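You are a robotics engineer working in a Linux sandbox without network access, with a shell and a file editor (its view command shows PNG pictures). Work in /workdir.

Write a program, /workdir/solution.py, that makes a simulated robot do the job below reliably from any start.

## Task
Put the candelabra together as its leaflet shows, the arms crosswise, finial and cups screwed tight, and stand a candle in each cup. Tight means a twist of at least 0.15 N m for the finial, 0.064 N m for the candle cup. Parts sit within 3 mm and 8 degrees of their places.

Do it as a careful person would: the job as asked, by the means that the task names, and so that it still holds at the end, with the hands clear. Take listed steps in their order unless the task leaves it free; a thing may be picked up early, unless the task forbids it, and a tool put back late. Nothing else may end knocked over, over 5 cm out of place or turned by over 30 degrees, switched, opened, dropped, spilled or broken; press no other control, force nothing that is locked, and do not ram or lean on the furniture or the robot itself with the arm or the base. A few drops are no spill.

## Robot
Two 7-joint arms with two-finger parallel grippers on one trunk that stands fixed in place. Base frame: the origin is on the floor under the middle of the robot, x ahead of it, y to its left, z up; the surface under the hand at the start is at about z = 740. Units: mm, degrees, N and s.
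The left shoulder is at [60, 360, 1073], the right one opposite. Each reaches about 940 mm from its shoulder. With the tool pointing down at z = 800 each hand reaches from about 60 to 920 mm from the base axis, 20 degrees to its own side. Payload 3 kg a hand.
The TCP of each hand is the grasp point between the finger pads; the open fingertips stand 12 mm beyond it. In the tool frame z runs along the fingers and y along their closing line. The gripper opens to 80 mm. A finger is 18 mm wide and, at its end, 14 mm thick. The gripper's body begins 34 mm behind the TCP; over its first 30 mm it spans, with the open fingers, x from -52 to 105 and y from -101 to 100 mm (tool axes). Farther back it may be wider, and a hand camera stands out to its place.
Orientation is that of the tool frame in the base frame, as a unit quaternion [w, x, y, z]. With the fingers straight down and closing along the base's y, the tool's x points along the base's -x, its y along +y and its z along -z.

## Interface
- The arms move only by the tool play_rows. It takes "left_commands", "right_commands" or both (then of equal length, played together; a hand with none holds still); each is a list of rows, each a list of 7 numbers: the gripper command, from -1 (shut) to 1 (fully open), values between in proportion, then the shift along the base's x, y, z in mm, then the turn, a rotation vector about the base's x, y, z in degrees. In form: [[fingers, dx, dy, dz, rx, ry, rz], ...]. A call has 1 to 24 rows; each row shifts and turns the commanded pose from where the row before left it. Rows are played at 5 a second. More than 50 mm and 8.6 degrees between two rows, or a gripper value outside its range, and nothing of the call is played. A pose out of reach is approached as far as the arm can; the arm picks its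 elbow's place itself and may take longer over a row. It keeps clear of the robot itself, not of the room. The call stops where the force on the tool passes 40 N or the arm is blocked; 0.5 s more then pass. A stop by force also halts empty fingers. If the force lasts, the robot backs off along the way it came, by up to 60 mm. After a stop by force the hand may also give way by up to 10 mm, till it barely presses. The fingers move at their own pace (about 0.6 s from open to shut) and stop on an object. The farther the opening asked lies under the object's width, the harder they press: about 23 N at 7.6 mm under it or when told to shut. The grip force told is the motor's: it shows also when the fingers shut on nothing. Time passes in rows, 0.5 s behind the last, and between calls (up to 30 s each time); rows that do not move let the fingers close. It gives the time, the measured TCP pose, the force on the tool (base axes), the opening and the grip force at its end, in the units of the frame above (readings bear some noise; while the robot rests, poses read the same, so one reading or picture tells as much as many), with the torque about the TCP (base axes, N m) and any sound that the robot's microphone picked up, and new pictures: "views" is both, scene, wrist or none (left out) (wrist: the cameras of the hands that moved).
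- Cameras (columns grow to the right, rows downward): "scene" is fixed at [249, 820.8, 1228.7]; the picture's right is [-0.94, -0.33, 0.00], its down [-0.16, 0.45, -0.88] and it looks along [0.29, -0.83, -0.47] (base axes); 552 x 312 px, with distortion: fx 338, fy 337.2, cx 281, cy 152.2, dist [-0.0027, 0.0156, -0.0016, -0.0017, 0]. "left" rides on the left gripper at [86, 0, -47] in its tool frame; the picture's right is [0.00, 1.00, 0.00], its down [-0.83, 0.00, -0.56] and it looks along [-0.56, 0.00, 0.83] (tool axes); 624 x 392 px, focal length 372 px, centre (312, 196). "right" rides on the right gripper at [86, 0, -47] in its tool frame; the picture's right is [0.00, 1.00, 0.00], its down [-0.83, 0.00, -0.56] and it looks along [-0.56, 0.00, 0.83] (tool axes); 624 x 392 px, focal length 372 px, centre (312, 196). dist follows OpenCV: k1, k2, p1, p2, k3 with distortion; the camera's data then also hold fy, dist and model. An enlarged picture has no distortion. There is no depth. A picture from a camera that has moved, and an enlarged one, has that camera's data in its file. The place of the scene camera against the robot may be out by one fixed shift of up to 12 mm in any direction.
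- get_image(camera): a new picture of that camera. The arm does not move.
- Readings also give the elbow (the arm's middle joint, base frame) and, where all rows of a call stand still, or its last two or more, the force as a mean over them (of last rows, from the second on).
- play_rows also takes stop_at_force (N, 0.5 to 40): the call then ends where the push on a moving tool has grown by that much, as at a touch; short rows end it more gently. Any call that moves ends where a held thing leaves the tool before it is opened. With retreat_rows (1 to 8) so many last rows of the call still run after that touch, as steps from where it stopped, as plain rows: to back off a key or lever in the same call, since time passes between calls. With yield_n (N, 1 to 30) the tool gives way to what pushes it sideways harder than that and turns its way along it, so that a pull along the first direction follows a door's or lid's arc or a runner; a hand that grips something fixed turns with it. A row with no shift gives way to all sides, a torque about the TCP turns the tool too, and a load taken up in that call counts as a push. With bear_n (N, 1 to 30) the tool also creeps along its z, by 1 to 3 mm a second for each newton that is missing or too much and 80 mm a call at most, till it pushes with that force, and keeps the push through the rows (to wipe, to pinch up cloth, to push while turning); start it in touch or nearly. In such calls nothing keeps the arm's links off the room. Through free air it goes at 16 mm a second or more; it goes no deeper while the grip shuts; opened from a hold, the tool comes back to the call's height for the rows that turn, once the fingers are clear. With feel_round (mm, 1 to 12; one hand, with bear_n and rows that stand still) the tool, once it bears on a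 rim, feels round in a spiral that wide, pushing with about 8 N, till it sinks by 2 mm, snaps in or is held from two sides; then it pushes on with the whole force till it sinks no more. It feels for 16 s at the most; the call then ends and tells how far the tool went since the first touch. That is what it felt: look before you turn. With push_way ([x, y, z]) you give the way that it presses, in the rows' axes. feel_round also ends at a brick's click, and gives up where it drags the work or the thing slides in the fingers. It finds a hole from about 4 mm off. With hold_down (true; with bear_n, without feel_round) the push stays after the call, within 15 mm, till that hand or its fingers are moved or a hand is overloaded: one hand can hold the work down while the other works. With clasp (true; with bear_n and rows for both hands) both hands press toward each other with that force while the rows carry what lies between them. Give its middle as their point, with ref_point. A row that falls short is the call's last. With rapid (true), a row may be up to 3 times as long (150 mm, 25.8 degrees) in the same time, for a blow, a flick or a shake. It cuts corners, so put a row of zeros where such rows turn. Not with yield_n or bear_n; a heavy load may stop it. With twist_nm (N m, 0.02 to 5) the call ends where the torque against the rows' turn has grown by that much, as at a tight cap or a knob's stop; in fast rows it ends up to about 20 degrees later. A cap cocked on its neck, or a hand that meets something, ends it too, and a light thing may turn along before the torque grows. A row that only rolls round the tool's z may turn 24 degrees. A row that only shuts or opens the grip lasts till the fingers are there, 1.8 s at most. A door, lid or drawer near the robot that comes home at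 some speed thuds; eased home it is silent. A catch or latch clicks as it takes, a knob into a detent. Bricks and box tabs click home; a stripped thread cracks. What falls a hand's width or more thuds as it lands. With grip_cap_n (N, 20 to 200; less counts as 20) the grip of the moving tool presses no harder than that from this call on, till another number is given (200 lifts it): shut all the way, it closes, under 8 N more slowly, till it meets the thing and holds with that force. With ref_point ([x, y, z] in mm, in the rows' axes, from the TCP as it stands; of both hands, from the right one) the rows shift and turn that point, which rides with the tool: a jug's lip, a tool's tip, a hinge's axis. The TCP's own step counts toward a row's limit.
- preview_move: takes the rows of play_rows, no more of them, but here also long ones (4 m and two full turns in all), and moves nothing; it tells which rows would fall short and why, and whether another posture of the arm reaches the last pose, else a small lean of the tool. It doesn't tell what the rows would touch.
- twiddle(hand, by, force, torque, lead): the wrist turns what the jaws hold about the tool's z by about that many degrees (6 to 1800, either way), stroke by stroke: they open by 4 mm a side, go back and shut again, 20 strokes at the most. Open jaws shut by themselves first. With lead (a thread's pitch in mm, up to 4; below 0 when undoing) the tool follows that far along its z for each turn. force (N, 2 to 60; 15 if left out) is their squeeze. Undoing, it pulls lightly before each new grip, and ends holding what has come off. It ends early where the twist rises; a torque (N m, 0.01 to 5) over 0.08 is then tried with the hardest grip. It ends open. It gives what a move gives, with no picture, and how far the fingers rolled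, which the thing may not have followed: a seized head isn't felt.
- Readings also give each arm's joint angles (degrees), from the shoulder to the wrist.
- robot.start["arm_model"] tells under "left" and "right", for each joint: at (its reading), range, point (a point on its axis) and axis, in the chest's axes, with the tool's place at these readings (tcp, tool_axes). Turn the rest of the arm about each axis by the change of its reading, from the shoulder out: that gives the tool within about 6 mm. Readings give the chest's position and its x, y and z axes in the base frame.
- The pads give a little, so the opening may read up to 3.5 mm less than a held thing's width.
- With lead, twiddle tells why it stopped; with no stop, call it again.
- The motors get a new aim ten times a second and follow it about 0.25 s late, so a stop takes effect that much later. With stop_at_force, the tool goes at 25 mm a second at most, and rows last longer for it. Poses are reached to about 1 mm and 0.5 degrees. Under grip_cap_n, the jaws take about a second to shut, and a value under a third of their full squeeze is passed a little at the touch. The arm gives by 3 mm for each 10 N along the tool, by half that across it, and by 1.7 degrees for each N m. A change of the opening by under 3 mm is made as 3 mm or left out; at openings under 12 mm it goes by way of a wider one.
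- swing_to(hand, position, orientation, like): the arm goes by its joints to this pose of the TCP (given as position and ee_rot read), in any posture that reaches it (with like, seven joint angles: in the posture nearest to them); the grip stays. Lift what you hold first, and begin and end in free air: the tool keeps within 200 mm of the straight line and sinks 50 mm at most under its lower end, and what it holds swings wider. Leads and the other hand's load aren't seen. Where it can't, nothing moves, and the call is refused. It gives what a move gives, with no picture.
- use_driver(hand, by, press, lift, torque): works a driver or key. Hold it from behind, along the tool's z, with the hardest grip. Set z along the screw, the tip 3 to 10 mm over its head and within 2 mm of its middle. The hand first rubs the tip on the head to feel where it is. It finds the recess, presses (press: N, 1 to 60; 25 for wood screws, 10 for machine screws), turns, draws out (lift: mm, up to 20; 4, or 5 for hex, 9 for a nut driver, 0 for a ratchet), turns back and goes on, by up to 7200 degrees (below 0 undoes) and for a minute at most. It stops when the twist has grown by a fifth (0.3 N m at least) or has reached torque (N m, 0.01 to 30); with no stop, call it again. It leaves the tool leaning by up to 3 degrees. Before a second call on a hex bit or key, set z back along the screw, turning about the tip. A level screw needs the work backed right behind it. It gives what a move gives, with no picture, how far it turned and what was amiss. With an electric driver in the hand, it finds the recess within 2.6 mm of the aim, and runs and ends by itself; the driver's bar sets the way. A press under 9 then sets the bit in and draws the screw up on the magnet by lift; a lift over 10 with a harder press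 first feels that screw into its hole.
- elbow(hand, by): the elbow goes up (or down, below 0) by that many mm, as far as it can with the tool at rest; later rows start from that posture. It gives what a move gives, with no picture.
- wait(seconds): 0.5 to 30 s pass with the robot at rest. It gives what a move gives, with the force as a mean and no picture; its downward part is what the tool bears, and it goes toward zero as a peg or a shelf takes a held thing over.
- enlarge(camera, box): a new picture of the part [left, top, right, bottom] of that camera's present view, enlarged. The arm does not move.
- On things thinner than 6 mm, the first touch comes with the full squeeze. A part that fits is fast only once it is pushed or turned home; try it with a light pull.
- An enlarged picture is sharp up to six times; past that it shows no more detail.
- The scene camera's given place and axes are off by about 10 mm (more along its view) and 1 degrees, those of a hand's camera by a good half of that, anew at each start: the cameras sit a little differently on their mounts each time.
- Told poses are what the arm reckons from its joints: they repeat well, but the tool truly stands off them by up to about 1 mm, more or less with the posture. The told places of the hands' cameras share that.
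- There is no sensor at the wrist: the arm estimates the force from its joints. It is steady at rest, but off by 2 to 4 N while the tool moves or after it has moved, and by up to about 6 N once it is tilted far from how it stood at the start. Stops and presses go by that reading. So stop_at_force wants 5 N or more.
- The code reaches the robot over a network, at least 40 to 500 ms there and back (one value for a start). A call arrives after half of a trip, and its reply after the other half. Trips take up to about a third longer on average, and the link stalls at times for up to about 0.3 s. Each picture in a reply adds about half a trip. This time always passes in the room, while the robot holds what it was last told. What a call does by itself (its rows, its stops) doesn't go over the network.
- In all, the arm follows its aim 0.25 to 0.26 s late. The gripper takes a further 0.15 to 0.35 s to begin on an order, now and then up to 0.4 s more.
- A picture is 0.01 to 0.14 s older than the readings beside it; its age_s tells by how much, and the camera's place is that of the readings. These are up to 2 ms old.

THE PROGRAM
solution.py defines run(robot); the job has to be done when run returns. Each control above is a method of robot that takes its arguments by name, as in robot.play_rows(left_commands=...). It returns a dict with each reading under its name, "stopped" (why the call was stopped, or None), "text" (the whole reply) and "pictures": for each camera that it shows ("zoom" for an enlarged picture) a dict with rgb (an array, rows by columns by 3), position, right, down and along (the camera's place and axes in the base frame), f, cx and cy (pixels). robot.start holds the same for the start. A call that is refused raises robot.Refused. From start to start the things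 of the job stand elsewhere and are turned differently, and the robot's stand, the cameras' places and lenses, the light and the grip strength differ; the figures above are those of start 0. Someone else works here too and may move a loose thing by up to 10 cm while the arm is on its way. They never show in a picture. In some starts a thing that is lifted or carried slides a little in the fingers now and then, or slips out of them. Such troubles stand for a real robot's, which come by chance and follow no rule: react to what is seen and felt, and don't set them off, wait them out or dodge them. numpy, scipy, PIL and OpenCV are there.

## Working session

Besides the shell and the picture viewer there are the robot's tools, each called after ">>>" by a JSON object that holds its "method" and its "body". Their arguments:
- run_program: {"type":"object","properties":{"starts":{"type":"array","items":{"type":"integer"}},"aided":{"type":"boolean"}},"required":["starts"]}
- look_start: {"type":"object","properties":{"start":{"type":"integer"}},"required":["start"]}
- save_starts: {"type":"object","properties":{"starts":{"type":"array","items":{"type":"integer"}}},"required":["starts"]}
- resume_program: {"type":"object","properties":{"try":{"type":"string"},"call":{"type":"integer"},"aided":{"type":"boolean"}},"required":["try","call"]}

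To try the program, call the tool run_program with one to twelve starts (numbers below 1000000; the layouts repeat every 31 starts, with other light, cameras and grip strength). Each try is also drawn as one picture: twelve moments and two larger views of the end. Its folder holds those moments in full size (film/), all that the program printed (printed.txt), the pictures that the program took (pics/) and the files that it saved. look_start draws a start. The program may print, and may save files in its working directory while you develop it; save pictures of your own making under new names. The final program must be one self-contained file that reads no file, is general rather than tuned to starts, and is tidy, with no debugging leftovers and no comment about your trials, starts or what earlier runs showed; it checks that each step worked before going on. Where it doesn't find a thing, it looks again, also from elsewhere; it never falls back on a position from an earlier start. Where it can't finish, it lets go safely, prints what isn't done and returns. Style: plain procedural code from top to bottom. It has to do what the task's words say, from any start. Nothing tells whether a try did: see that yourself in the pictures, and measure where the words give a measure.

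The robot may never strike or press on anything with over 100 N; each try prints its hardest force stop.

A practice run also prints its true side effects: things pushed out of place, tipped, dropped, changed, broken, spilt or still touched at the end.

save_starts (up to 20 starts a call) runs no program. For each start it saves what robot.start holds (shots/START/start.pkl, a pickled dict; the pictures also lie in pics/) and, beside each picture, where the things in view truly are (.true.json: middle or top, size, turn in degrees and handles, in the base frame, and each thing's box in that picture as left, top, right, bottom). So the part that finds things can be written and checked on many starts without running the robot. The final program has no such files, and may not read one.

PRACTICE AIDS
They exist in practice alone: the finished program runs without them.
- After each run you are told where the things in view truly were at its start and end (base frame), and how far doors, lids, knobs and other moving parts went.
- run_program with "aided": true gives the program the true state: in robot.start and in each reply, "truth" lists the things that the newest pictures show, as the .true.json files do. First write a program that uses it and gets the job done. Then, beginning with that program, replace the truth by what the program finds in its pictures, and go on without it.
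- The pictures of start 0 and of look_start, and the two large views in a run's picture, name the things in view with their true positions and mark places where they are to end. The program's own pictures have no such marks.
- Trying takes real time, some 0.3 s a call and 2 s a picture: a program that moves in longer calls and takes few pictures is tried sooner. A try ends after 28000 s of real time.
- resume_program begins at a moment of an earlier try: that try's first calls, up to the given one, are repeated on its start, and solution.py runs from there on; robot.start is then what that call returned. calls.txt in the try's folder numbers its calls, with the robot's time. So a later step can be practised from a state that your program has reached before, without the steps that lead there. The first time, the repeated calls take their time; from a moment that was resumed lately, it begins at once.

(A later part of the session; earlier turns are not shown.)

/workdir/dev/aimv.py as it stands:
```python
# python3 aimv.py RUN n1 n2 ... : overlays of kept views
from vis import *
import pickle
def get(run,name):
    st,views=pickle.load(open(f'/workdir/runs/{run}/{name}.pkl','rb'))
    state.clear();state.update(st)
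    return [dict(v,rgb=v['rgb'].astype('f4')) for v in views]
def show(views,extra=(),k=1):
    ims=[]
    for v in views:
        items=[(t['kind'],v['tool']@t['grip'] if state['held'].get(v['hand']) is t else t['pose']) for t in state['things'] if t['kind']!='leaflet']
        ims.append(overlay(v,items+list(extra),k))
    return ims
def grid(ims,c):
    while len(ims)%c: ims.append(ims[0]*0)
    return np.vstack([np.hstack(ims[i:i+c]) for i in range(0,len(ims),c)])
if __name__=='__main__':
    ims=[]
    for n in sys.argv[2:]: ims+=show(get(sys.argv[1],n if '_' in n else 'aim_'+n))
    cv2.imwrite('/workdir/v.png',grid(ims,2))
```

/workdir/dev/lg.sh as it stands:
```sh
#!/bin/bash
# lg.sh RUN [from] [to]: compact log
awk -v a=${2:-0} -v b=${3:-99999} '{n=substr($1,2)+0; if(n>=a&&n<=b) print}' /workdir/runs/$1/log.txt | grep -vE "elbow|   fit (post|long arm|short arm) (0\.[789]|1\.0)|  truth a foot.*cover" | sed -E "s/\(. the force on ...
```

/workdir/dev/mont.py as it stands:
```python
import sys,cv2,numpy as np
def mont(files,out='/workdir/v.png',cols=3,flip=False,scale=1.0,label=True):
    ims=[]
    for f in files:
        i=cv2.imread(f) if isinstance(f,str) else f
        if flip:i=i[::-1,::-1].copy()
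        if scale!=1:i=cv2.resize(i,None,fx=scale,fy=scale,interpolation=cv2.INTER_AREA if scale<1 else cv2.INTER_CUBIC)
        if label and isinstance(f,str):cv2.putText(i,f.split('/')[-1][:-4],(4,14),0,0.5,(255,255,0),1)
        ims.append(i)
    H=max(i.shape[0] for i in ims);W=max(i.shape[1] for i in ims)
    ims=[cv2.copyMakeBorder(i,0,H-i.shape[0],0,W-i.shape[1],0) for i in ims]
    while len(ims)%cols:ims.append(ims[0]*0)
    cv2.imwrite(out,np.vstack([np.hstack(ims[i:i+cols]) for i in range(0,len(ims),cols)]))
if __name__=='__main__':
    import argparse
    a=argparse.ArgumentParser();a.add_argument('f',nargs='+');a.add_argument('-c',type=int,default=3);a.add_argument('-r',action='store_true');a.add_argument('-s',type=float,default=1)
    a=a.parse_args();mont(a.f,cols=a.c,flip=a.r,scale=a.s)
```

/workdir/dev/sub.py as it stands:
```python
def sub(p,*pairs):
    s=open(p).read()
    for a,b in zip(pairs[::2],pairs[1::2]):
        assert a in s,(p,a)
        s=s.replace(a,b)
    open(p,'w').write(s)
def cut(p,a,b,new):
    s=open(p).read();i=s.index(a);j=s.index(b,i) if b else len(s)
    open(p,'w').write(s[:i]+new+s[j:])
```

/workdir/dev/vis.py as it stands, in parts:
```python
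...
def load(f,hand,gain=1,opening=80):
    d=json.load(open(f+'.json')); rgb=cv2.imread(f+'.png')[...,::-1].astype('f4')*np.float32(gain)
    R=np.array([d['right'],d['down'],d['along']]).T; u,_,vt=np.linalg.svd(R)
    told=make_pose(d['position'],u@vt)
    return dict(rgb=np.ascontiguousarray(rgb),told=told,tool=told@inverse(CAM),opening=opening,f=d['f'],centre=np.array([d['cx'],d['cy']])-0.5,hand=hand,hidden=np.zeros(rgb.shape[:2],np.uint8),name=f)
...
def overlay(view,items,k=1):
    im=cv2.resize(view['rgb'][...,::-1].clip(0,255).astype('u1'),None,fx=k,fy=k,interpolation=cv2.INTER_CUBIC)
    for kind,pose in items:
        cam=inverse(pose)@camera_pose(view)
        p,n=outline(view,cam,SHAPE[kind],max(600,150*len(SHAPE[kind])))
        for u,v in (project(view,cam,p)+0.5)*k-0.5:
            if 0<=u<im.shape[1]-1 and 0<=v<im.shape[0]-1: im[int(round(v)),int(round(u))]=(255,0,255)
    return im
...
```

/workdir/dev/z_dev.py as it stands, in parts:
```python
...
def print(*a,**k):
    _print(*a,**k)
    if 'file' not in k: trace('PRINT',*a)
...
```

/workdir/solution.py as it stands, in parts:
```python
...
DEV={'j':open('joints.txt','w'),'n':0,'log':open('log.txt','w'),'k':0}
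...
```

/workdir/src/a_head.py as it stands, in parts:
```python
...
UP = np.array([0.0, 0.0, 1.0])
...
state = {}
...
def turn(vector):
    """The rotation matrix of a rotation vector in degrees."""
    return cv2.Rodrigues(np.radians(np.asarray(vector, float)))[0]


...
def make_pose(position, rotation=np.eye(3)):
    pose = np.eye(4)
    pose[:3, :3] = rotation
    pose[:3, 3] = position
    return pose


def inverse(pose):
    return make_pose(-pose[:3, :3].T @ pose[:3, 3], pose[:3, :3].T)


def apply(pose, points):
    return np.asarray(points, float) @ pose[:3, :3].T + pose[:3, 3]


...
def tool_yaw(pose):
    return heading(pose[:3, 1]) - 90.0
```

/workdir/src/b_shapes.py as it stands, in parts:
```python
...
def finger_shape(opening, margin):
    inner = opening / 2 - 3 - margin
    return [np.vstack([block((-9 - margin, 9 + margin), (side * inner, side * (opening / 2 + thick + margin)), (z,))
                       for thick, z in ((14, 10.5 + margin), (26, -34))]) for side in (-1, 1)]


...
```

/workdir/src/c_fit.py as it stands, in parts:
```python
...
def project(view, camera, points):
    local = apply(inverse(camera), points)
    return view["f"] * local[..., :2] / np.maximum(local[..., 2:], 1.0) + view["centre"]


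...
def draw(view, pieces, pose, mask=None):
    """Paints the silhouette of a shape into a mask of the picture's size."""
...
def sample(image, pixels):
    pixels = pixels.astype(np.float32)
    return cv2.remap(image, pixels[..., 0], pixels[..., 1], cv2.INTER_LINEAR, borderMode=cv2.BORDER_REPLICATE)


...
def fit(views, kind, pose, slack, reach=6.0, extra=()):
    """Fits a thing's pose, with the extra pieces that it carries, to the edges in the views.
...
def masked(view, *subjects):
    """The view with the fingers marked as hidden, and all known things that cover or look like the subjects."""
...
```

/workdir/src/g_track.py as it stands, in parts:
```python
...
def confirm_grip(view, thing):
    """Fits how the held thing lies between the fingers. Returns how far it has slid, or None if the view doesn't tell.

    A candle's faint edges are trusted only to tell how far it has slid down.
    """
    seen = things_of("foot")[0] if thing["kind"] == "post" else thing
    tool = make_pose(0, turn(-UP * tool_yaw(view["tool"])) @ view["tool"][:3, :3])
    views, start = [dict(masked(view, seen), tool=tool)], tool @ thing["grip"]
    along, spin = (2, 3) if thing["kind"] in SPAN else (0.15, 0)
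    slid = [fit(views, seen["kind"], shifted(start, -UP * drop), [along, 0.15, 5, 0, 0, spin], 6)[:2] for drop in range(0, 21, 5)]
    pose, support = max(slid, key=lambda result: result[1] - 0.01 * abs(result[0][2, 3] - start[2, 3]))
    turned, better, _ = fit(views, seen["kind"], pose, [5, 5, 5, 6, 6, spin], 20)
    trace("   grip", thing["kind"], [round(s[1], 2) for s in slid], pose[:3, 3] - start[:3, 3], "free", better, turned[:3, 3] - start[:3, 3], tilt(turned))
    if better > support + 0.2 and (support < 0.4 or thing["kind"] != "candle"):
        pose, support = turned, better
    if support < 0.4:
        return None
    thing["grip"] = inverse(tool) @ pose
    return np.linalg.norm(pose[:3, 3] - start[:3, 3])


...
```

>>> {"method": "run_program", "body": {"starts": [115,124,125,126,127,128,129,130,146,154,177,208]}}

```text
start 115: the program ran to its end; ended at 1946 s after 940 calls; force stops 0; side effects: none; picture: runs/038_start115/film.png
truly, at the start (base frame, mm): candelabra foot middle [555.0, -230.0, 813.0], turned 101.0 degrees; bell cover middle [585.0, 31.0, 758.0], turned -88.0 degrees; long arm middle [751.0, 156.0, 752.0], turned 92.0 degrees; black bead middle [919.0, 233.0, 758.0], turned 71.0 degrees; short arm middle [585.0, 201.0, 751.0], turned 90.0 degrees; collar middle [822.0, 383.0, 746.0], turned -67.0 degrees; votive candle middle [693.0, -303.0, 763.0], turned 36.0 degrees; votive candle middle [452.0, -390.0, 763.0], turned -150.0 degrees; votive candle middle [643.0, -120.0, 763.0], turned -4.0 degrees; votive candle middle [617.0, -374.0, 763.0], turned 79.0 degrees; finial middle [652.0, 199.0, 753.0], turned 54.0 degrees; candle cup middle [797.0, -165.0, 759.0], turned -118.0 degrees; candle cup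 middle [428.0, -221.0, 759.0], turned -69.0 degrees; candle cup middle [504.0, -78.0, 759.0], turned -14.0 degrees; candle cup middle [758.0, -72.0, 759.0], turned -144.0 degrees
truly, at the end (base frame, mm): candelabra foot middle [490.0, -27.0, 812.0], turned 88.0 degrees; bell cover middle [489.0, -27.0, 778.0], turned -95.0 degrees; long arm middle [490.0, -27.0, 808.0], turned 179.0 degrees; black bead middle [490.0, -27.0, 828.0], turned 12.0 degrees; short arm middle [490.0, -27.0, 857.0], turned 88.0 degrees; collar middle [490.0, -28.0, 866.0], turned -73.0 degrees; votive candle middle [390.0, -26.0, 850.0], turned -144.0 degrees; votive candle middle [491.0, 38.0, 899.0], turned 158.0 degrees; votive candle middle [590.0, -29.0, 850.0], turned 75.0 degrees; votive candle middle [488.0, -92.0, 899.0], turned -142.0 degrees; finial middle [490.0, -27.0, 896.0], turned 43.0 degrees; candle cup middle [488.0, -91.0, 879.0], turned -170.0 degrees; candle cup middle [590.0, -29.0, 830.0], turned 16.0 degrees; candle cup middle [390.0, -25.0, 830.0], turned 166.0 degrees; candle cup middle [491.0, 37.0, 879.0], turned 165.0 degrees
setback: the bell cover is not where it was seen
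setback: the collar slipped out of the fingers
the candelabra is complete

start 124: the program ran to its end; ended at 1847 s after 900 calls; force stops 0; side effects: none; picture: runs/038_start124/film.png
truly, at the start (base frame, mm): candelabra foot middle [473.0, -125.0, 813.0], turned 38.0 degrees; bell cover middle [663.0, 113.0, 758.0], turned -69.0 degrees; long arm middle [793.0, 25.0, 752.0], turned -80.0 degrees; black bead middle [414.0, 169.0, 758.0], turned -18.0 degrees; short arm middle [491.0, 376.0, 751.0], turned -131.0 degrees; collar middle [911.0, 215.0, 746.0], turned -116.0 degrees; votive candle middle [700.0, -264.0, 763.0], turned -98.0 degrees; votive candle middle [646.0, -329.0, 763.0], turned 46.0 degrees; votive candle middle [707.0, -431.0, 763.0], turned 80.0 degrees; votive candle middle [642.0, -516.0, 763.0], turned 11.0 degrees; finial middle [629.0, 307.0, 753.0], turned 16.0 degrees; candle cup middle [600.0, 27.0, 759.0], turned -20.0 degrees; candle cup middle [568.0, -259.0, 759.0], turned -1.0 degrees; candle cup middle [425.0, -412.0, 759.0], turned -144.0 degrees; candle cup middle [767.0, -146.0, 759.0], turned -3.0 degrees
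truly, at the end (base frame, mm): candelabra foot middle [489.0, -122.0, 812.0], turned 0.0 degrees; bell cover middle [488.0, -122.0, 778.0], turned -65.0 degrees; long arm middle [489.0, -122.0, 808.0], turned 2.0 degrees; black bead middle [488.0, -122.0, 828.0], turned -16.0 degrees; short arm middle [489.0, -122.0, 857.0], turned 90.0 degrees; collar middle [489.0, -122.0, 866.0], turned 159.0 degrees; votive candle middle [589.0, -119.0, 850.0], turned -16.0 degrees; votive candle middle [388.0, -126.0, 850.0], turned -133.0 degrees; votive candle middle [488.0, -57.0, 899.0], turned 21.0 degrees; votive candle middle [489.0, -187.0, 899.0], turned -170.0 degrees; finial middle [489.0, -122.0, 896.0], turned -104.0 degrees; candle cup middle [389.0, -126.0, 830.0], turned 75.0 degrees; candle cup middle [588.0, -119.0, 830.0], turned 93.0 degrees; candle cup middle [489.0, -186.0, 879.0], turned -135.0 degrees; candle cup middle [489.0, -58.0, 879.0], turned -160.0 degrees
setback: the foot is not where it was
the candelabra is complete

start 125: the program ran to its end; ended at 1892 s after 862 calls; force stops 0; side effects: none; picture: runs/038_start125/film.png
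truly, at the start (base frame, mm): candelabra foot middle [585.0, -59.0, 813.0], turned -85.0 degrees; bell cover middle [415.0, 210.0, 758.0], turned -14.0 degrees; long arm middle [770.0, 230.0, 752.0], turned -90.0 degrees; black bead middle [749.0, 428.0, 758.0], turned 143.0 degrees; short arm middle [632.0, 178.0, 751.0], turned 1.0 degrees; collar middle [724.0, -72.0, 746.0], turned -10.0 degrees; votive candle middle [765.0, -362.0, 763.0], turned 138.0 degrees; votive candle middle [717.0, -479.0, 763.0], turned -37.0 degrees; votive candle middle [628.0, -263.0, 763.0], turned -25.0 degrees; votive candle middle [783.0, -497.0, 763.0], turned 104.0 degrees; finial middle [624.0, 268.0, 753.0], turned -56.0 degrees; candle cup middle [609.0, -378.0, 759.0], turned 122.0 degrees; candle cup middle [645.0, -196.0, 759.0], turned 77.0 degrees; candle cup middle [791.0, -216.0, 759.0], turned 38.0 degrees; candle cup middle [733.0, -137.0, 759.0], turned -128.0 degrees
truly, at the end (base frame, mm): candelabra foot middle [520.0, -60.0, 812.0], turned -90.0 degrees; bell cover middle [520.0, -59.0, 778.0], turned -25.0 degrees; long arm middle [520.0, -60.0, 808.0], turned -178.0 degrees; black bead middle [521.0, -59.0, 828.0], turned 146.0 degrees; short arm middle [521.0, -60.0, 857.0], turned -88.0 degrees; collar middle [521.0, -59.0, 866.0], turned -6.0 degrees; votive candle middle [419.0, -64.0, 850.0], turned -39.0 degrees; votive candle middle [518.0, 4.0, 899.0], turned -95.0 degrees; votive candle middle [620.0, -56.0, 850.0], turned 57.0 degrees; votive candle middle [523.0, -125.0, 899.0], turned -94.0 degrees; finial middle [520.0, -60.0, 896.0], turned -84.0 degrees; candle cup middle [523.0, -124.0, 879.0], turned 113.0 degrees; candle cup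 middle [620.0, -56.0, 830.0], turned 167.0 degrees; candle cup middle [518.0, 4.0, 879.0], turned -23.0 degrees; candle cup middle [420.0, -64.0, 830.0], turned 45.0 degrees
the candelabra is complete

start 126: the program ran to its end; ended at 1922 s after 772 calls; force stops 0; side effects: none; picture: runs/038_start126/film.png
truly, at the start (base frame, mm): candelabra foot middle [501.0, 171.0, 813.0], turned -179.0 degrees; bell cover middle [715.0, -22.0, 758.0], turned -119.0 degrees; long arm middle [697.0, 181.0, 752.0], turned -90.0 degrees; black bead middle [773.0, 359.0, 758.0], turned 75.0 degrees; short arm middle [615.0, 123.0, 751.0], turned -90.0 degrees; collar middle [639.0, 413.0, 746.0], turned 131.0 degrees; votive candle middle [674.0, -173.0, 763.0], turned -31.0 degrees; votive candle middle [540.0, -201.0, 763.0], turned -160.0 degrees; votive candle middle [603.0, -336.0, 763.0], turned 108.0 degrees; votive candle middle [518.0, -409.0, 763.0], turned -28.0 degrees; finial middle [611.0, 273.0, 753.0], turned 123.0 degrees; candle cup middle [570.0, -23.0, 759.0], turned -74.0 degrees; candle cup middle [695.0, -403.0, 759.0], turned -133.0 degrees; candle cup middle [679.0, -478.0, 759.0], turned 93.0 degrees; candle cup middle [586.0, -136.0, 759.0], turned -5.0 degrees; candelabra leaflet middle [951.0, -58.0, 873.0], turned -90.0 degrees
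truly, at the end (base frame, mm): candelabra foot middle [488.0, 120.0, 812.0], turned 177.0 degrees; bell cover middle [488.0, 120.0, 778.0], turned -126.0 degrees; long arm middle [489.0, 120.0, 808.0], turned -4.0 degrees; black bead middle [487.0, 120.0, 828.0], turned 75.0 degrees; short arm middle [488.0, 119.0, 857.0], turned -94.0 degrees; collar middle [488.0, 119.0, 866.0], turned 130.0 degrees; votive candle middle [388.0, 127.0, 850.0], turned 147.0 degrees; votive candle middle [589.0, 113.0, 850.0], turned -74.0 degrees; votive candle middle [492.0, 184.0, 899.0], turned 64.0 degrees; votive candle middle [483.0, 55.0, 899.0], turned 97.0 degrees; finial middle [488.0, 120.0, 896.0], turned 27.0 degrees; candle cup middle [588.0, 113.0, 830.0], turned -177.0 degrees; candle cup middle [493.0, 183.0, 879.0], turned 157.0 degrees; candle cup middle [484.0, 55.0, 879.0], turned 70.0 degrees; candle cup middle [389.0, 126.0, 830.0], turned -103.0 degrees
the candelabra is complete

start 127: the program ran to its end; ended at 1704 s after 788 calls; force stops 0; side effects: none; picture: runs/038_start127/film.png
truly, at the start (base frame, mm): candelabra foot middle [615.0, -89.0, 813.0], turned -78.0 degrees; bell cover middle [769.0, -47.0, 758.0], turned 105.0 degrees; long arm middle [463.0, 307.0, 752.0], turned -8.0 degrees; black bead middle [801.0, 225.0, 758.0], turned 67.0 degrees; short arm middle [640.0, 120.0, 751.0], turned 79.0 degrees; collar middle [432.0, 156.0, 746.0], turned -35.0 degrees; votive candle middle [410.0, -337.0, 763.0], turned -47.0 degrees; votive candle middle [558.0, -450.0, 763.0], turned 24.0 degrees; votive candle middle [463.0, -273.0, 763.0], turned 173.0 degrees; votive candle middle [606.0, -320.0, 763.0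], turned -13.0 degrees; finial middle [817.0, 368.0, 753.0], turned 51.0 degrees; candle cup middle [460.0, -200.0, 759.0], turned 13.0 degrees; candle cup middle [759.0, -278.0, 759.0], turned -90.0 degrees; candle cup middle [791.0, -472.0, 759.0], turned 13.0 degrees; candle cup middle [743.0, -198.0, 759.0], turned 77.0 degrees
truly, at the end (base frame, mm): candelabra foot middle [580.0, -93.0, 812.0], turned -91.0 degrees; bell cover middle [580.0, -93.0, 778.0], turned 110.0 degrees; long arm middle [580.0, -92.0, 808.0], turned -1.0 degrees; black bead middle [580.0, -93.0, 828.0], turned 61.0 degrees; short arm middle [580.0, -93.0, 857.0], turned 89.0 degrees; collar middle [581.0, -93.0, 866.0], turned -31.0 degrees; votive candle middle [580.0, -28.0, 899.0], turned -108.0 degrees; votive candle middle [578.0, -158.0, 899.0], turned 172.0 degrees; votive candle middle [681.0, -94.0, 850.0], turned -77.0 degrees; votive candle middle [479.0, -91.0, 850.0], turned 166.0 degrees; finial middle [580.0, -93.0, 896.0], turned 36.0 degrees; candle cup middle [680.0, -94.0, 830.0], turned 111.0 degrees; candle cup middle [581.0, -29.0, 879.0], turned -163.0 degrees; candle cup middle [578.0, -157.0, 879.0], turned -1.0 degrees; candle cup middle [480.0, -91.0, 830.0], turned -93.0 degrees
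setback: the collar slipped out of the fingers
setback: the candle slipped out of the fingers
the candelabra is complete

start 128: the program ran to its end; ended at 1768 s after 831 calls; force stops 0; side effects: none; picture: runs/038_start128/film.png
truly, at the start (base frame, mm): candelabra foot middle [792.0, -81.0, 813.0], turned 101.0 degrees; bell cover middle [810.0, 152.0, 758.0], turned -56.0 degrees; long arm middle [534.0, -29.0, 752.0], turned 106.0 degrees; black bead middle [669.0, -61.0, 758.0], turned 52.0 degrees; short arm middle [687.0, 108.0, 751.0], turned -100.0 degrees; collar middle [803.0, 243.0, 746.0], turned 169.0 degrees; votive candle middle [626.0, -258.0, 763.0], turned 118.0 degrees; votive candle middle [690.0, -408.0, 763.0], turned -20.0 degrees; votive candle middle [549.0, -473.0, 763.0], turned 48.0 degrees; votive candle middle [751.0, -234.0, 763.0], turned -102.0 degrees; finial middle [481.0, 196.0, 753.0], turned -12.0 degrees; candle cup middle [766.0, 41.0, 759.0], turned 94.0 degrees; candle cup middle [791.0, -404.0, 759.0], turned 56.0 degrees; candle cup middle [780.0, -305.0, 759.0], turned -55.0 degrees; candle cup middle [489.0, -202.0, 759.0], turned 163.0 degrees
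truly, at the end (base frame, mm): candelabra foot middle [520.0, 31.0, 812.0], turned 85.0 degrees; bell cover middle [521.0, 30.0, 778.0], turned -64.0 degrees; long arm middle [521.0, 31.0, 808.0], turned 177.0 degrees; black bead middle [521.0, 31.0, 828.0], turned 51.0 degrees; short arm middle [520.0, 30.0, 857.0], turned -92.0 degrees; collar middle [520.0, 30.0, 866.0], turned 158.0 degrees; votive candle middle [621.0, 26.0, 850.0], turned -165.0 degrees; votive candle middle [523.0, 95.0, 899.0], turned -73.0 degrees; votive candle middle [518.0, -34.0, 899.0], turned -174.0 degrees; votive candle middle [420.0, 36.0, 850.0], turned 76.0 degrees; finial middle [520.0, 31.0, 896.0], turned -10.0 degrees; candle cup middle [421.0, 35.0, 830.0], turned -177.0 degrees; candle cup middle [518.0, -33.0, 879.0], turned 48.0 degrees; candle cup middle [523.0, 94.0, 879.0], turned 166.0 degrees; candle cup middle [620.0, 26.0, 830.0], turned -113.0 degrees
setback: the long arm is not where it was seen
the candelabra is complete

start 129: the program ran to its end; ended at 1626 s after 766 calls; force stops 0; side effects: none; picture: runs/038_start129/film.png
truly, at the start (base frame, mm): candelabra foot middle [719.0, -6.0, 813.0], turned -36.0 degrees; bell cover middle [490.0, 229.0, 758.0], turned 161.0 degrees; long arm middle [818.0, 299.0, 752.0], turned -122.0 degrees; black bead middle [548.0, -60.0, 758.0], turned -18.0 degrees; short arm middle [565.0, 366.0, 751.0], turned 36.0 degrees; collar middle [717.0, 143.0, 746.0], turned 140.0 degrees; votive candle middle [845.0, -371.0, 763.0], turned -62.0 degrees; votive candle middle [526.0, -209.0, 763.0], turned -57.0 degrees; votive candle middle [778.0, -389.0, 763.0], turned 178.0 degrees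; votive candle middle [597.0, -184.0, 763.0], turned -91.0 degrees; finial middle [642.0, 161.0, 753.0], turned -106.0 degrees; candle cup middle [780.0, -297.0, 759.0], turned 57.0 degrees; candle cup middle [362.0, -117.0, 759.0], turned 137.0 degrees; candle cup middle [713.0, -461.0, 759.0], turned -102.0 degrees; candle cup middle [414.0, -419.0, 759.0], turned 118.0 degrees
truly, at the end (base frame, mm): candelabra foot middle [550.0, 60.0, 812.0], turned -2.0 degrees; bell cover middle [550.0, 59.0, 778.0], turned 153.0 degrees; long arm middle [550.0, 59.0, 808.0], turned 178.0 degrees; black bead middle [551.0, 59.0, 828.0], turned -17.0 degrees; short arm middle [550.0, 60.0, 857.0], turned 88.0 degrees; collar middle [550.0, 60.0, 866.0], turned 143.0 degrees; votive candle middle [548.0, -5.0, 899.0], turned 106.0 degrees; votive candle middle [449.0, 63.0, 850.0], turned 121.0 degrees; votive candle middle [552.0, 125.0, 899.0], turned 125.0 degrees; votive candle middle [649.0, 56.0, 850.0], turned 7.0 degrees; finial middle [550.0, 60.0, 896.0], turned -5.0 degrees; candle cup middle [450.0, 63.0, 830.0], turned -103.0 degrees; candle cup middle [649.0, 56.0, 830.0], turned -135.0 degrees; candle cup middle [547.0, -4.0, 879.0], turned -110.0 degrees; candle cup middle [552.0, 124.0, 879.0], turned 69.0 degrees
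setback: the post is not where it was seen
the candelabra is complete

start 130: the program ran to its end; ended at 2070 s after 1115 calls; force stops 0; side effects: none; picture: runs/038_start130/film.png
truly, at the start (base frame, mm): candelabra foot middle [796.0, -29.0, 813.0], turned -76.0 degrees; bell cover middle [736.0, 334.0, 758.0], turned 113.0 degrees; long arm middle [829.0, 234.0, 752.0], turned -98.0 degrees; black bead middle [596.0, -28.0, 758.0], turned -170.0 degrees; short arm middle [634.0, 359.0, 751.0], turned 99.0 degrees; collar middle [506.0, 26.0, 746.0], turned -21.0 degrees; votive candle middle [782.0, -440.0, 763.0], turned -157.0 degrees; votive candle middle [683.0, -276.0, 763.0], turned -22.0 degrees; votive candle middle [537.0, -209.0, 763.0], turned -161.0 degrees; votive candle middle [796.0, -335.0, 763.0], turned -92.0 degrees; finial middle [672.0, 46.0, 753.0], turned -53.0 degrees; candle cup middle [747.0, -220.0, 759.0], turned 94.0 degrees; candle cup middle [488.0, -280.0, 759.0], turned -145.0 degrees; candle cup middle [667.0, -109.0, 759.0], turned 67.0 degrees; candle cup middle [816.0, -227.0, 759.0], turned 129.0 degrees
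truly, at the end (base frame, mm): candelabra foot middle [540.0, 98.0, 812.0], turned -89.0 degrees; bell cover middle [540.0, 99.0, 778.0], turned 108.0 degrees; long arm middle [540.0, 98.0, 808.0], turned -179.0 degrees; black bead middle [540.0, 99.0, 828.0], turned -170.0 degrees; short arm middle [540.0, 98.0, 857.0], turned 90.0 degrees; collar middle [540.0, 97.0, 866.0], turned -19.0 degrees; votive candle middle [541.0, 33.0, 899.0], turned -17.0 degrees; votive candle middle [439.0, 97.0, 850.0], turned 158.0 degrees; votive candle middle [640.0, 99.0, 850.0], turned -80.0 degrees; votive candle middle [539.0, 163.0, 899.0], turned -144.0 degrees; finial middle [540.0, 98.0, 896.0], turned -27.0 degrees; candle cup middle [440.0, 97.0, 830.0], turned -83.0 degrees; candle cup middle [540.0, 162.0, 879.0], turned 156.0 degrees; candle cup middle [640.0, 99.0, 830.0], turned 161.0 degrees; candle cup middle [540.0, 34.0, 879.0], turned 101.0 degrees
setback: the post slipped out of the fingers
setback: the finial has moved
setback: the candle does not go on
setback: the candle does not go on
the candelabra is complete

start 146: the program ran to its end; ended at 1680 s after 829 calls; force stops 0; side effects: none; picture: runs/038_start146/film.png
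truly, at the start (base frame, mm): candelabra foot middle [555.0, -230.0, 813.0], turned 101.0 degrees; bell cover middle [585.0, 31.0, 758.0], turned -88.0 degrees; long arm middle [751.0, 156.0, 752.0], turned 92.0 degrees; black bead middle [919.0, 233.0, 758.0], turned 71.0 degrees; short arm middle [585.0, 201.0, 751.0], turned 90.0 degrees; collar middle [822.0, 383.0, 746.0], turned -67.0 degrees; votive candle middle [693.0, -303.0, 763.0], turned 36.0 degrees; votive candle middle [452.0, -390.0, 763.0], turned -150.0 degrees; votive candle middle [643.0, -120.0, 763.0], turned -4.0 degrees; votive candle middle [617.0, -374.0, 763.0], turned 79.0 degrees; finial middle [652.0, 199.0, 753.0], turned 54.0 degrees; candle cup middle [797.0, -165.0, 759.0], turned -118.0 degrees; candle cup middle [428.0, -221.0, 759.0], turned -69.0 degrees; candle cup middle [504.0, -78.0, 759.0], turned -14.0 degrees; candle cup middle [758.0, -72.0, 759.0], turned -144.0 degrees
truly, at the end (base frame, mm): candelabra foot middle [491.0, -35.0, 812.0], turned 88.0 degrees; bell cover middle [490.0, -35.0, 778.0], turned -92.0 degrees; long arm middle [491.0, -35.0, 808.0], turned 178.0 degrees; black bead middle [491.0, -35.0, 828.0], turned 12.0 degrees; short arm middle [490.0, -35.0, 857.0], turned 88.0 degrees; collar middle [490.0, -35.0, 866.0], turned -66.0 degrees; votive candle middle [390.0, -31.0, 850.0], turned -145.0 degrees; votive candle middle [492.0, 30.0, 899.0], turned 158.0 degrees; votive candle middle [592.0, -37.0, 850.0], turned 75.0 degrees; votive candle middle [488.0, -99.0, 899.0], turned -142.0 degrees; finial middle [491.0, -35.0, 896.0], turned 47.0 degrees; candle cup middle [488.0, -99.0, 879.0], turned -169.0 degrees; candle cup middle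 [591.0, -37.0, 830.0], turned 16.0 degrees; candle cup middle [391.0, -32.0, 830.0], turned 164.0 degrees; candle cup middle [492.0, 29.0, 879.0], turned 154.0 degrees
the candelabra is complete

start 154: the program ran to its end; ended at 1827 s after 899 calls; force stops 0; side effects: none; picture: runs/038_start154/film.png
truly, at the start (base frame, mm): candelabra foot middle [567.0, -249.0, 813.0], turned -166.0 degrees; bell cover middle [472.0, 177.0, 758.0], turned -56.0 degrees; long arm middle [762.0, 166.0, 752.0], turned -84.0 degrees; black bead middle [776.0, -44.0, 758.0], turned 138.0 degrees; short arm middle [639.0, 189.0, 751.0], turned 50.0 degrees; collar middle [916.0, 235.0, 746.0], turned 24.0 degrees; votive candle middle [738.0, -431.0, 763.0], turned 47.0 degrees; votive candle middle [759.0, -233.0, 763.0], turned -175.0 degrees; votive candle middle [585.0, -500.0, 763.0], turned -2.0 degrees; votive candle middle [582.0, -410.0, 763.0], turned 2.0 degrees; finial middle [682.0, -8.0, 753.0], turned 105.0 degrees; candle cup middle [743.0, -165.0, 759.0], turned -77.0 degrees; candle cup middle [521.0, 5.0, 759.0], turned 5.0 degrees; candle cup middle [597.0, -5.0, 759.0], turned -82.0 degrees; candle cup middle [844.0, -311.0, 759.0], turned -179.0 degrees
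truly, at the end (base frame, mm): candelabra foot middle [490.0, -121.0, 812.0], turned 180.0 degrees; bell cover middle [490.0, -121.0, 778.0], turned -49.0 degrees; long arm middle [490.0, -120.0, 808.0], turned 0.0 degrees; black bead middle [491.0, -121.0, 828.0], turned 139.0 degrees; short arm middle [490.0, -121.0, 857.0], turned 92.0 degrees; collar middle [490.0, -120.0, 866.0], turned -65.0 degrees; votive candle middle [492.0, -186.0, 899.0], turned -161.0 degrees; votive candle middle [591.0, -121.0, 850.0], turned -136.0 degrees; votive candle middle [487.0, -56.0, 899.0], turned 20.0 degrees; votive candle middle [389.0, -119.0, 850.0], turned -178.0 degrees; finial middle [490.0, -121.0, 896.0], turned -91.0 degrees; candle cup middle [488.0, -57.0, 879.0], turned 139.0 degrees; candle cup middle [390.0, -119.0, 830.0], turned 93.0 degrees; candle cup middle [590.0, -121.0, 830.0], turned 31.0 degrees; candle cup middle [492.0, -185.0, 879.0], turned -7.0 degrees
setback: the bell cover is not where it was seen
the candelabra is complete

start 177: the program ran to its end; ended at 1805 s after 826 calls; force stops 0; side effects: none; picture: runs/038_start177/film.png
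truly, at the start (base frame, mm): candelabra foot middle [555.0, -230.0, 813.0], turned 101.0 degrees; bell cover middle [585.0, 31.0, 758.0], turned -88.0 degrees; long arm middle [751.0, 156.0, 752.0], turned 92.0 degrees; black bead middle [919.0, 233.0, 758.0], turned 71.0 degrees; short arm middle [585.0, 201.0, 751.0], turned 90.0 degrees; collar middle [822.0, 383.0, 746.0], turned -67.0 degrees; votive candle middle [693.0, -303.0, 763.0], turned 36.0 degrees; votive candle middle [452.0, -390.0, 763.0], turned -150.0 degrees; votive candle middle [643.0, -120.0, 763.0], turned -4.0 degrees; votive candle middle [617.0, -374.0, 763.0], turned 79.0 degrees; finial middle [652.0, 199.0, 753.0], turned 54.0 degrees; candle cup middle [797.0, -165.0, 759.0], turned -118.0 degrees; candle cup middle [428.0, -221.0, 759.0], turned -69.0 degrees; candle cup middle [504.0, -78.0, 759.0], turned -14.0 degrees; candle cup middle [758.0, -72.0, 759.0], turned -144.0 degrees
truly, at the end (base frame, mm): candelabra foot middle [491.0, -30.0, 812.0], turned 86.0 degrees; bell cover middle [491.0, -29.0, 778.0], turned -93.0 degrees; long arm middle [491.0, -29.0, 808.0], turned 178.0 degrees; black bead middle [490.0, -29.0, 828.0], turned 10.0 degrees; short arm middle [491.0, -29.0, 857.0], turned 88.0 degrees; collar middle [491.0, -29.0, 866.0], turned -76.0 degrees; votive candle middle [390.0, -25.0, 850.0], turned -146.0 degrees; votive candle middle [492.0, 35.0, 899.0], turned 158.0 degrees; votive candle middle [590.0, -34.0, 850.0], turned 75.0 degrees; votive candle middle [489.0, -94.0, 899.0], turned -143.0 degrees; finial middle [491.0, -30.0, 896.0], turned 37.0 degrees; candle cup middle [489.0, -93.0, 879.0], turned -167.0 degrees; candle cup middle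 [591.0, -33.0, 830.0], turned 22.0 degrees; candle cup middle [391.0, -25.0, 830.0], turned 163.0 degrees; candle cup middle [493.0, 35.0, 879.0], turned 153.0 degrees
the candelabra is complete

start 208: the program ran to its end; ended at 1735 s after 861 calls; force stops 0; side effects: none; picture: runs/038_start208/film.png
truly, at the start (base frame, mm): candelabra foot middle [555.0, -230.0, 813.0], turned 101.0 degrees; bell cover middle [585.0, 31.0, 758.0], turned -88.0 degrees; long arm middle [751.0, 156.0, 752.0], turned 92.0 degrees; black bead middle [919.0, 233.0, 758.0], turned 71.0 degrees; short arm middle [585.0, 201.0, 751.0], turned 90.0 degrees; collar middle [822.0, 383.0, 746.0], turned -67.0 degrees; votive candle middle [693.0, -303.0, 763.0], turned 36.0 degrees; votive candle middle [452.0, -390.0, 763.0], turned -150.0 degrees; votive candle middle [643.0, -120.0, 763.0], turned -4.0 degrees; votive candle middle [617.0, -374.0, 763.0], turned 79.0 degrees; finial middle [652.0, 199.0, 753.0], turned 54.0 degrees; candle cup middle [797.0, -165.0, 759.0], turned -118.0 degrees; candle cup middle [428.0, -221.0, 759.0], turned -69.0 degrees; candle cup middle [504.0, -78.0, 759.0], turned -14.0 degrees; candle cup middle [758.0, -72.0, 759.0], turned -144.0 degrees; candelabra leaflet middle [954.0, -40.0, 873.0], turned -90.0 degrees
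truly, at the end (base frame, mm): candelabra foot middle [490.0, -31.0, 812.0], turned 88.0 degrees; bell cover middle [490.0, -31.0, 778.0], turned -91.0 degrees; long arm middle [490.0, -31.0, 808.0], turned 178.0 degrees; black bead middle [490.0, -32.0, 828.0], turned 8.0 degrees; short arm middle [490.0, -30.0, 857.0], turned 88.0 degrees; collar middle [491.0, -31.0, 866.0], turned -67.0 degrees; votive candle middle [389.0, -27.0, 850.0], turned -145.0 degrees; votive candle middle [492.0, 34.0, 899.0], turned 158.0 degrees; votive candle middle [590.0, -34.0, 850.0], turned 75.0 degrees; votive candle middle [488.0, -95.0, 899.0], turned -143.0 degrees; finial middle [490.0, -31.0, 896.0], turned 40.0 degrees; candle cup middle [488.0, -94.0, 879.0], turned -165.0 degrees; candle cup middle [590.0, -34.0, 830.0], turned 15.0 degrees; candle cup middle [390.0, -27.0, 830.0], turned 167.0 degrees; candle cup middle [493.0, 34.0, 879.0], turned 165.0 degrees
the candelabra is complete
```

```bash
cd /workdir; W=170 dev/lg.sh 038_start130 780 1115 | grep -v "snug\|twiddle\|reply\|truth$" | awk '/put on/{n++; if(n>4&&n%4) next} !/put on/{if($0~/width/) n=0} {print}' | head -80; ls runs/038_start130/aim* | xargs -n1 basename | tr '\n' ' '
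```

```text
#787 t1632    grip candle [0.39, 0.39, 0.16, 0.16, 0.3] [0.0, -0.0, -0.0] free 0.68 [3.4, -1.2, -3.8] 3.22
#787 t1632    fit cup 1.00 [-0.0, 0.1, 0.0] <539.9,161.7,860.0 y90.4 t0.0>
#795 t1644    grip candle [0.73, 0.73, 0.57, 0.44, 0.48] [-0.0, -0.0, -0.1] free 1.00 [-3.3, 0.8, 4.3] 2.43
#795 t1644 put on candle [0.0, 0.0] left 19.35 above seat 18.50 [1.4, -1.4, 3.0]
#800 t1650 put on candle [-1.3, 0.0] left 19.01 above seat 18.15 [-0.3, -0.5, 2.6]
#805 t1656 put on candle [1.3, 0.0] left 19.71 above seat 18.85 [0.3, -0.8, 2.3]
#810 t1662 put on candle [-0.6, 1.1] left 19.51 above seat 18.65 [0.0, -0.5, 3.0]
#826 t1681    grip candle [0.73, 0.73, 0.32, 0.34, 0.36] [-0.0, -0.0, 0.1] free 1.00 [-3.5, 1.0, 4.3] 2.91
#831 t1687 put on candle [-2.0, 1.1] left 18.66 above seat 17.75 [-1.3, -0.2, 3.8]
#849 t1710 put on candle [-2.6, 0.0] left 17.46 above seat 16.55 [0.4, -0.7, 2.7]
#856 t1717    grip candle [0.73, 0.76, 0.39, 0.54, 0.6] [-0.0, -0.0, -0.2] free 1.00 [-3.3, 0.9, 4.1] 2.93
#871 t1736 put on candle [-1.3, 2.3] left 18.50 above seat 17.75 [-0.1, 0.7, 2.3]
#888 t1755    grip candle [0.71, 0.73, 0.45, 0.47, 0.47] [-0.0, 0.0, -0.1] free 1.00 [-3.6, 1.0, 4.5] 2.65
#890 t1758 PRINT setback: the candle does not go on
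#899 t1771    found {}
#902 t1776    grip candle [0.71, 0.71, 0.27, 0.32, 0.33] [-0.0, -0.1, 0.2] free 0.94 [-3.1, 0.8, 3.7] 3.59
#905 t1783 set down candle -2.00
#910 t1789    fit candle 0.98 [-2.3, -2.9, 0.0] <417.9,-22.7,740.0 y70.0 t0.0>
#915 t1797 width candle right 35.30 21.10 [70.0, 0.1, 0.1]
#924 t1809    grip candle [0.35, 0.35, 0.18, 0.27, 0.27] [0.0, 0.1, 1.0] free 0.70 [3.3, -0.8, -3.0] 1.73
#924 t1809    fit cup 1.00 [-0.1, 0.1, 0.0] <539.9,161.6,860.0 y90.4 t0.0>
#932 t1822    grip candle [0.82, 0.82, 0.46, 0.42, 0.44] [-0.0, -0.1, 0.3] free 1.00 [-3.4, 0.8, 4.4] 2.09
#932 t1822 put on candle [0.0, 0.0] left 19.43 above seat 18.10 [-0.2, 0.1, 3.1]
#937 t1828 put on candle [-1.3, 0.0] left 19.19 above seat 17.85 [-0.5, 0.0, 2.7]
#942 t1834 put on candle [1.3, 0.0] left 19.59 above seat 18.25 [-0.1, 0.1, 2.0]
#947 t1840 put on candle [-0.6, 1.1] left 19.89 above seat 18.55 [-0.4, -0.6, 2.2]
#964 t1859    grip candle [0.78, 0.76, 0.47, 0.38, 0.41] [-0.0, -0.1, -0.5] free 0.98 [-3.1, 0.8, 3.7] 1.80
#969 t1866 put on candle [-2.0, 1.1] left 19.22 above seat 18.35 [-1.1, -0.5, 3.9]
#989 t1891 put on candle [-2.6, 0.0] left 17.32 above seat 16.45 [-0.1, -3.9, 2.4]
#996 t1898    grip candle [0.78, 0.78, 0.32, 0.49, 0.45] [-0.0, -0.1, 0.2] free 1.00 [-3.4, 0.7, 4.4] 1.84
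#1009 t1915 put on candle [-1.3, 2.3] left 18.68 above seat 17.65 [-0.1, 0.6, 2.3]
#1026 t1934    grip candle [0.83, 0.83, 0.43, 0.61, 0.55] [-0.1, -0.1, 0.1] free 0.98 [-3.7, 0.7, 4.6] 1.55
#1028 t1937 PRINT setback: the candle does not go on
#1037 t1948    found {}
#1040 t1953    grip candle [0.68, 0.66, 0.27, 0.28, 0.28] [-0.0, -0.0, 0.2] free 0.89 [-2.8, 0.8, 3.6] 2.01
#1043 t1960 set down candle -2.60
#1048 t1966    fit candle 0.98 [-1.8, -2.8, 0.0] <417.6,-22.7,740.0 y70.1 t0.0>
#1053 t1974 width candle right 35.30 20.50 [70.2, -0.1, 0.1]
#1062 t1987    grip candle [0.41, 0.41, 0.16, 0.26, 0.2] [0.0, -0.0, 0.6] free 0.69 [3.8, -1.3, -3.8] 2.82
#1062 t1987    fit cup 0.99 [0.0, -0.1, 0.0] <540.0,161.9,860.0 y90.3 t0.0>
#1069 t2001 put on candle [0.0, 0.0] left 0.80 above seat -0.20 [-0.9, -1.2, 6.3]
#1074 t2006 seated candle 0.00
#1080 t2015    fit candle 1.00 [-0.6, -0.2, 0.0] <782.2,-442.2,740.0 y0.0 t0.0>
#1085 t2024 width candle right 35.30 21.10 [-50.1, -0.2, 0.1]
#1097 t2040    grip candle [0.82, 0.66, 0.61, 0.4, 0.54] [0.0, 0.0, 0.7] free 0.53 [8.2, -8.7, -11.0] 32.75
#1097 t2040    fit short arm 0.69 none None
#1097 t2040    fit cup 0.78 [0.1, -0.2, 0.0] <540.5,33.1,860.0 y90.3 t0.0>
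#1104 t2054 put on candle [0.0, 0.0] left 0.90 above seat -0.10 [-1.2, -0.4, 5.9]
#1109 t2059 seated candle 0.00
#1109 t2059 CHECKPOINT end
#1109 t2059 PRINT the candelabra is complete
aim_1062.pkl aim_1097.pkl aim_203.pkl aim_245.pkl aim_272.pkl aim_303.pkl aim_332.pkl aim_402.pkl aim_469.pkl aim_534.pkl aim_588.pkl aim_642.pkl aim_718.pkl aim_756.pkl aim_787.pkl aim_924.pkl 
```

```bash
cd /workdir/dev; cat > t19.py <<'E'
from aimv import *
ims=[]
for run,n,d in (('038_start130','787',[3.4,-1.2,-3.8]),('037_start117','818',[3.0,-1.0,-2.6])):
    views=get(run,'aim_'+n)
    hand=views[0]['hand'];t=state['held'][hand]
    tool=make_pose(0, turn(-UP * tool_yaw(views[1]["tool"])) @ views[1]["tool"][:3, :3])
    p=tool@t['grip'];p0=make_pose(p[:3,3]-d,np.eye(3))
    for v in views:
        v=dict(v,tool=tool)
        im=overlay(dict(v,rgb=(v['rgb']-60)*3),[('candle',p0)],2)
        ims.append(im[380:784,340:900])
        print(run,fit([masked(v,t)|dict(hidden=draw(v, finger_shape(v["opening"], 1.5), v["tool"]))],'candle',p0,[.15,.15,5,0,0,0],6)[1:])
cv2.imwrite('/workdir/v.png',grid(ims,2))
E
python3 t19.py
```

```text
038_start130 (0.72, np.float64(0.45454545454545453))
038_start130 (0.4, np.float64(0.45454545454545453))
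037_start117 (0.8958333333333334, np.float64(0.43636363636363634))
037_start117 (0.6666666666666666, np.float64(0.43636363636363634))
```

View /workdir/v.png

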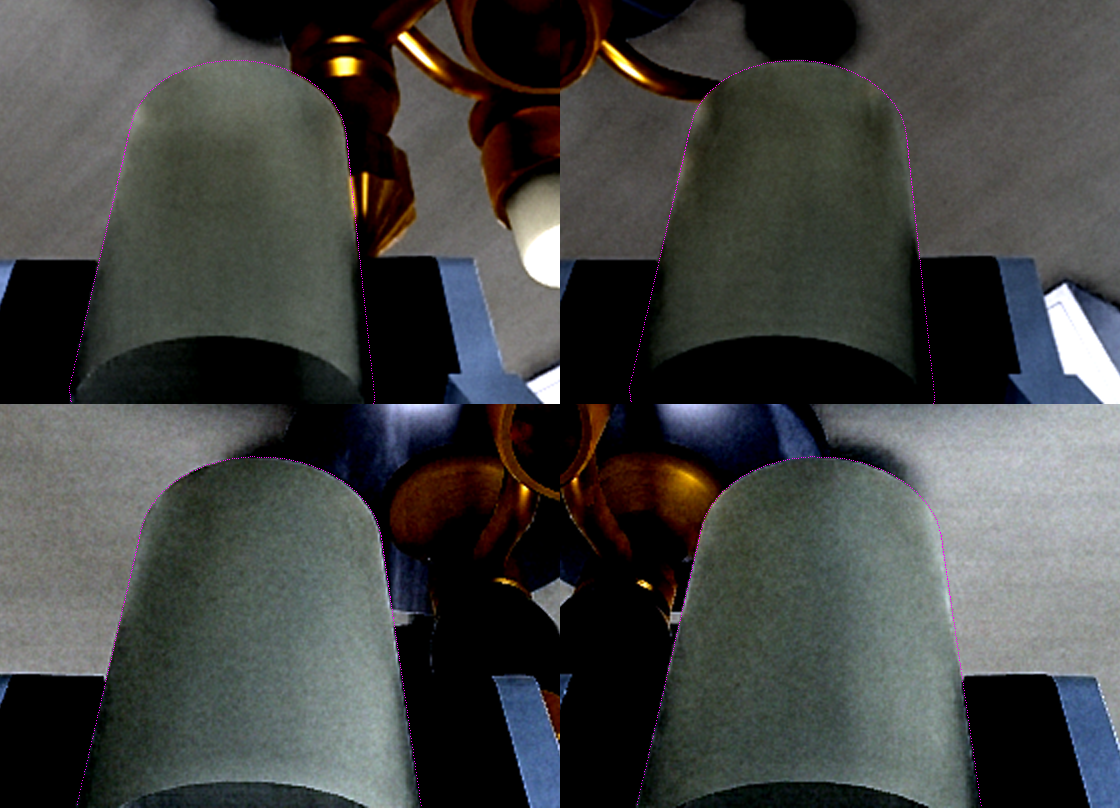

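```bash
cd /workdir; python3 - <<'E'
import sys;sys.path.insert(0,'/workdir/dev')
from sub import *
p='/workdir/src/g_track.py'
sub(p,'''    if better > support + 0.2 and (support < 0.4 or thing["kind"] != "candle"):
''','''    if better > support + 0.2 and thing["kind"] != "candle":
''')
E
cat > mkfinal.sh <<'E'
#!/bin/bash
# final build: the sources without the development hooks
cd /workdir
cat src/[a-y]_*.py | grep -vE '^\s*(trace|keep|checkpoint)\(|^\s*state\["top"\] = ' > solution.py
python3 -m py_compile solution.py && grep -nE 'trace\(|keep\(|checkpoint|DEV|truth|open\(|pickle' solution.py
E
chmod +x mkfinal.sh; ./mkfinal.sh; python3 -m pyflakes solution.py 2>&1 | head; wc solution.py; awk 'length>130' solution.py | wc -l;  awk 'length>120' solution.py | wc -l; python3 - <<'E'
import ast
src=open('/workdir/solution.py').read();T=ast.parse(src)
names=[n.id for n in ast.walk(T) if isinstance(n,ast.Name) and isinstance(n.ctx,ast.Load)]
for n in T.body:
    if isinstance(n,ast.FunctionDef):
        if n.name not in names: print('unused function',n.name)
        st={x.id for x in ast.walk(n) if isinstance(x,ast.Name) and isinstance(x.ctx,ast.Store)}|{a.arg for a in n.args.args}
        ld={x.id for x in ast.walk(n) if isinstance(x,ast.Name) and isinstance(x.ctx,ast.Load)}
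        if st-ld-{'_'}: print(n.name,'unused',st-ld-{'_'})
    if isinstance(n,ast.Assign):
        for x in ast.walk(n.targets[0]):
            if isinstance(x,ast.Name) and x.id not in names: print('unused const',x.id)
E
grep -n '"score"\|"sideways"\|"elbow"\|"doubt"' solution.py | cut -c1-140
```

```text
python3.13: No module named pyflakes
 1952 12083 93831 solution.py
9
39
369:    hidden = draw(view, finger_shape(view["opening"], state["doubt"]), view["tool"])
482:    return {"reach": reach, "last": wrap(last - WRIST_MIDDLE[hand]), "elbow": elbow, "lead": lead, "offset": offset,
483:            "down": down[:, 0], "sideways": np.abs(dot(along, np.cross(line, above)))[:, 0]}
491:              (-0.35 - arm["down"]) / 0.4, np.minimum(0.2 - arm["down"], arm["sideways"] - 0.15) / 0.15,
493:              (state["table"]["right"] + 165 - arm["elbow"][:, 1]) / 25, (arm["elbow"][:, 1] - 520) / 25]
785:            candidates.append((*agreement(views, kind, pose, 3 + state["doubt"]), kind))
793:            found.append({"kind": kind, "pose": pose, "fixed": False, "score": score})
819:    swing = np.radians(22 + 90 * np.minimum(arm["sideways"], 0.45) * (arm["down"] < 0.6))[:, None]
1411:            state["doubt"] = 1.5
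```

```bash
cd /workdir/dev; cat > t20.py <<'E'
from vis import *
import pickle
ims=[]
for d in sorted(glob.glob('/workdir/runs/03[678]_*'))[::3]:
    st=pickle.load(open(sorted(glob.glob(d+'/cp_*.pkl'))[0],'rb'))
    L=[t for t in st['things'] if t['kind']=='leaflet'][0]['pose']
    best=None
    u,v=np.meshgrid(np.linspace(210,-210,420),np.linspace(1,0,290))
    P=apply(L,np.stack([125*v,u,262*v+3],-1))
    acc=np.zeros((290,420,3));wt=np.zeros((290,420))
    for f in sorted(glob.glob(d+'/pics/*_left.png')+glob.glob(d+'/pics/*_right.png'))[:30]:
        h=f[:-4].split('_')[-1];view=load(f[:-4],h)
        cam=view['tool']@st['mount'][h];px=project(view,cam,P)
        ok=np.all((px>0)&(px<[623,391]),-1)&~((px[...,1]>320)&(np.abs(px[...,0]-312)<260))&(apply(inverse(cam),P)[...,2]>50)
        w=ok*1e6/np.linalg.norm(P-cam[:3,3],axis=-1)**2*(ok.mean()+0.2)
        m=w>wt;acc[m]=sample(view['rgb'],px)[m];wt[m]=w[m]
    ims.append(acc[...,::-1].clip(0,255).astype('u1'))
cv2.imwrite('/workdir/v.png',np.vstack([np.hstack(ims[i:i+3]) for i in range(0,12,3)]))
E
python3 t20.py
```

```text
(no output)
```

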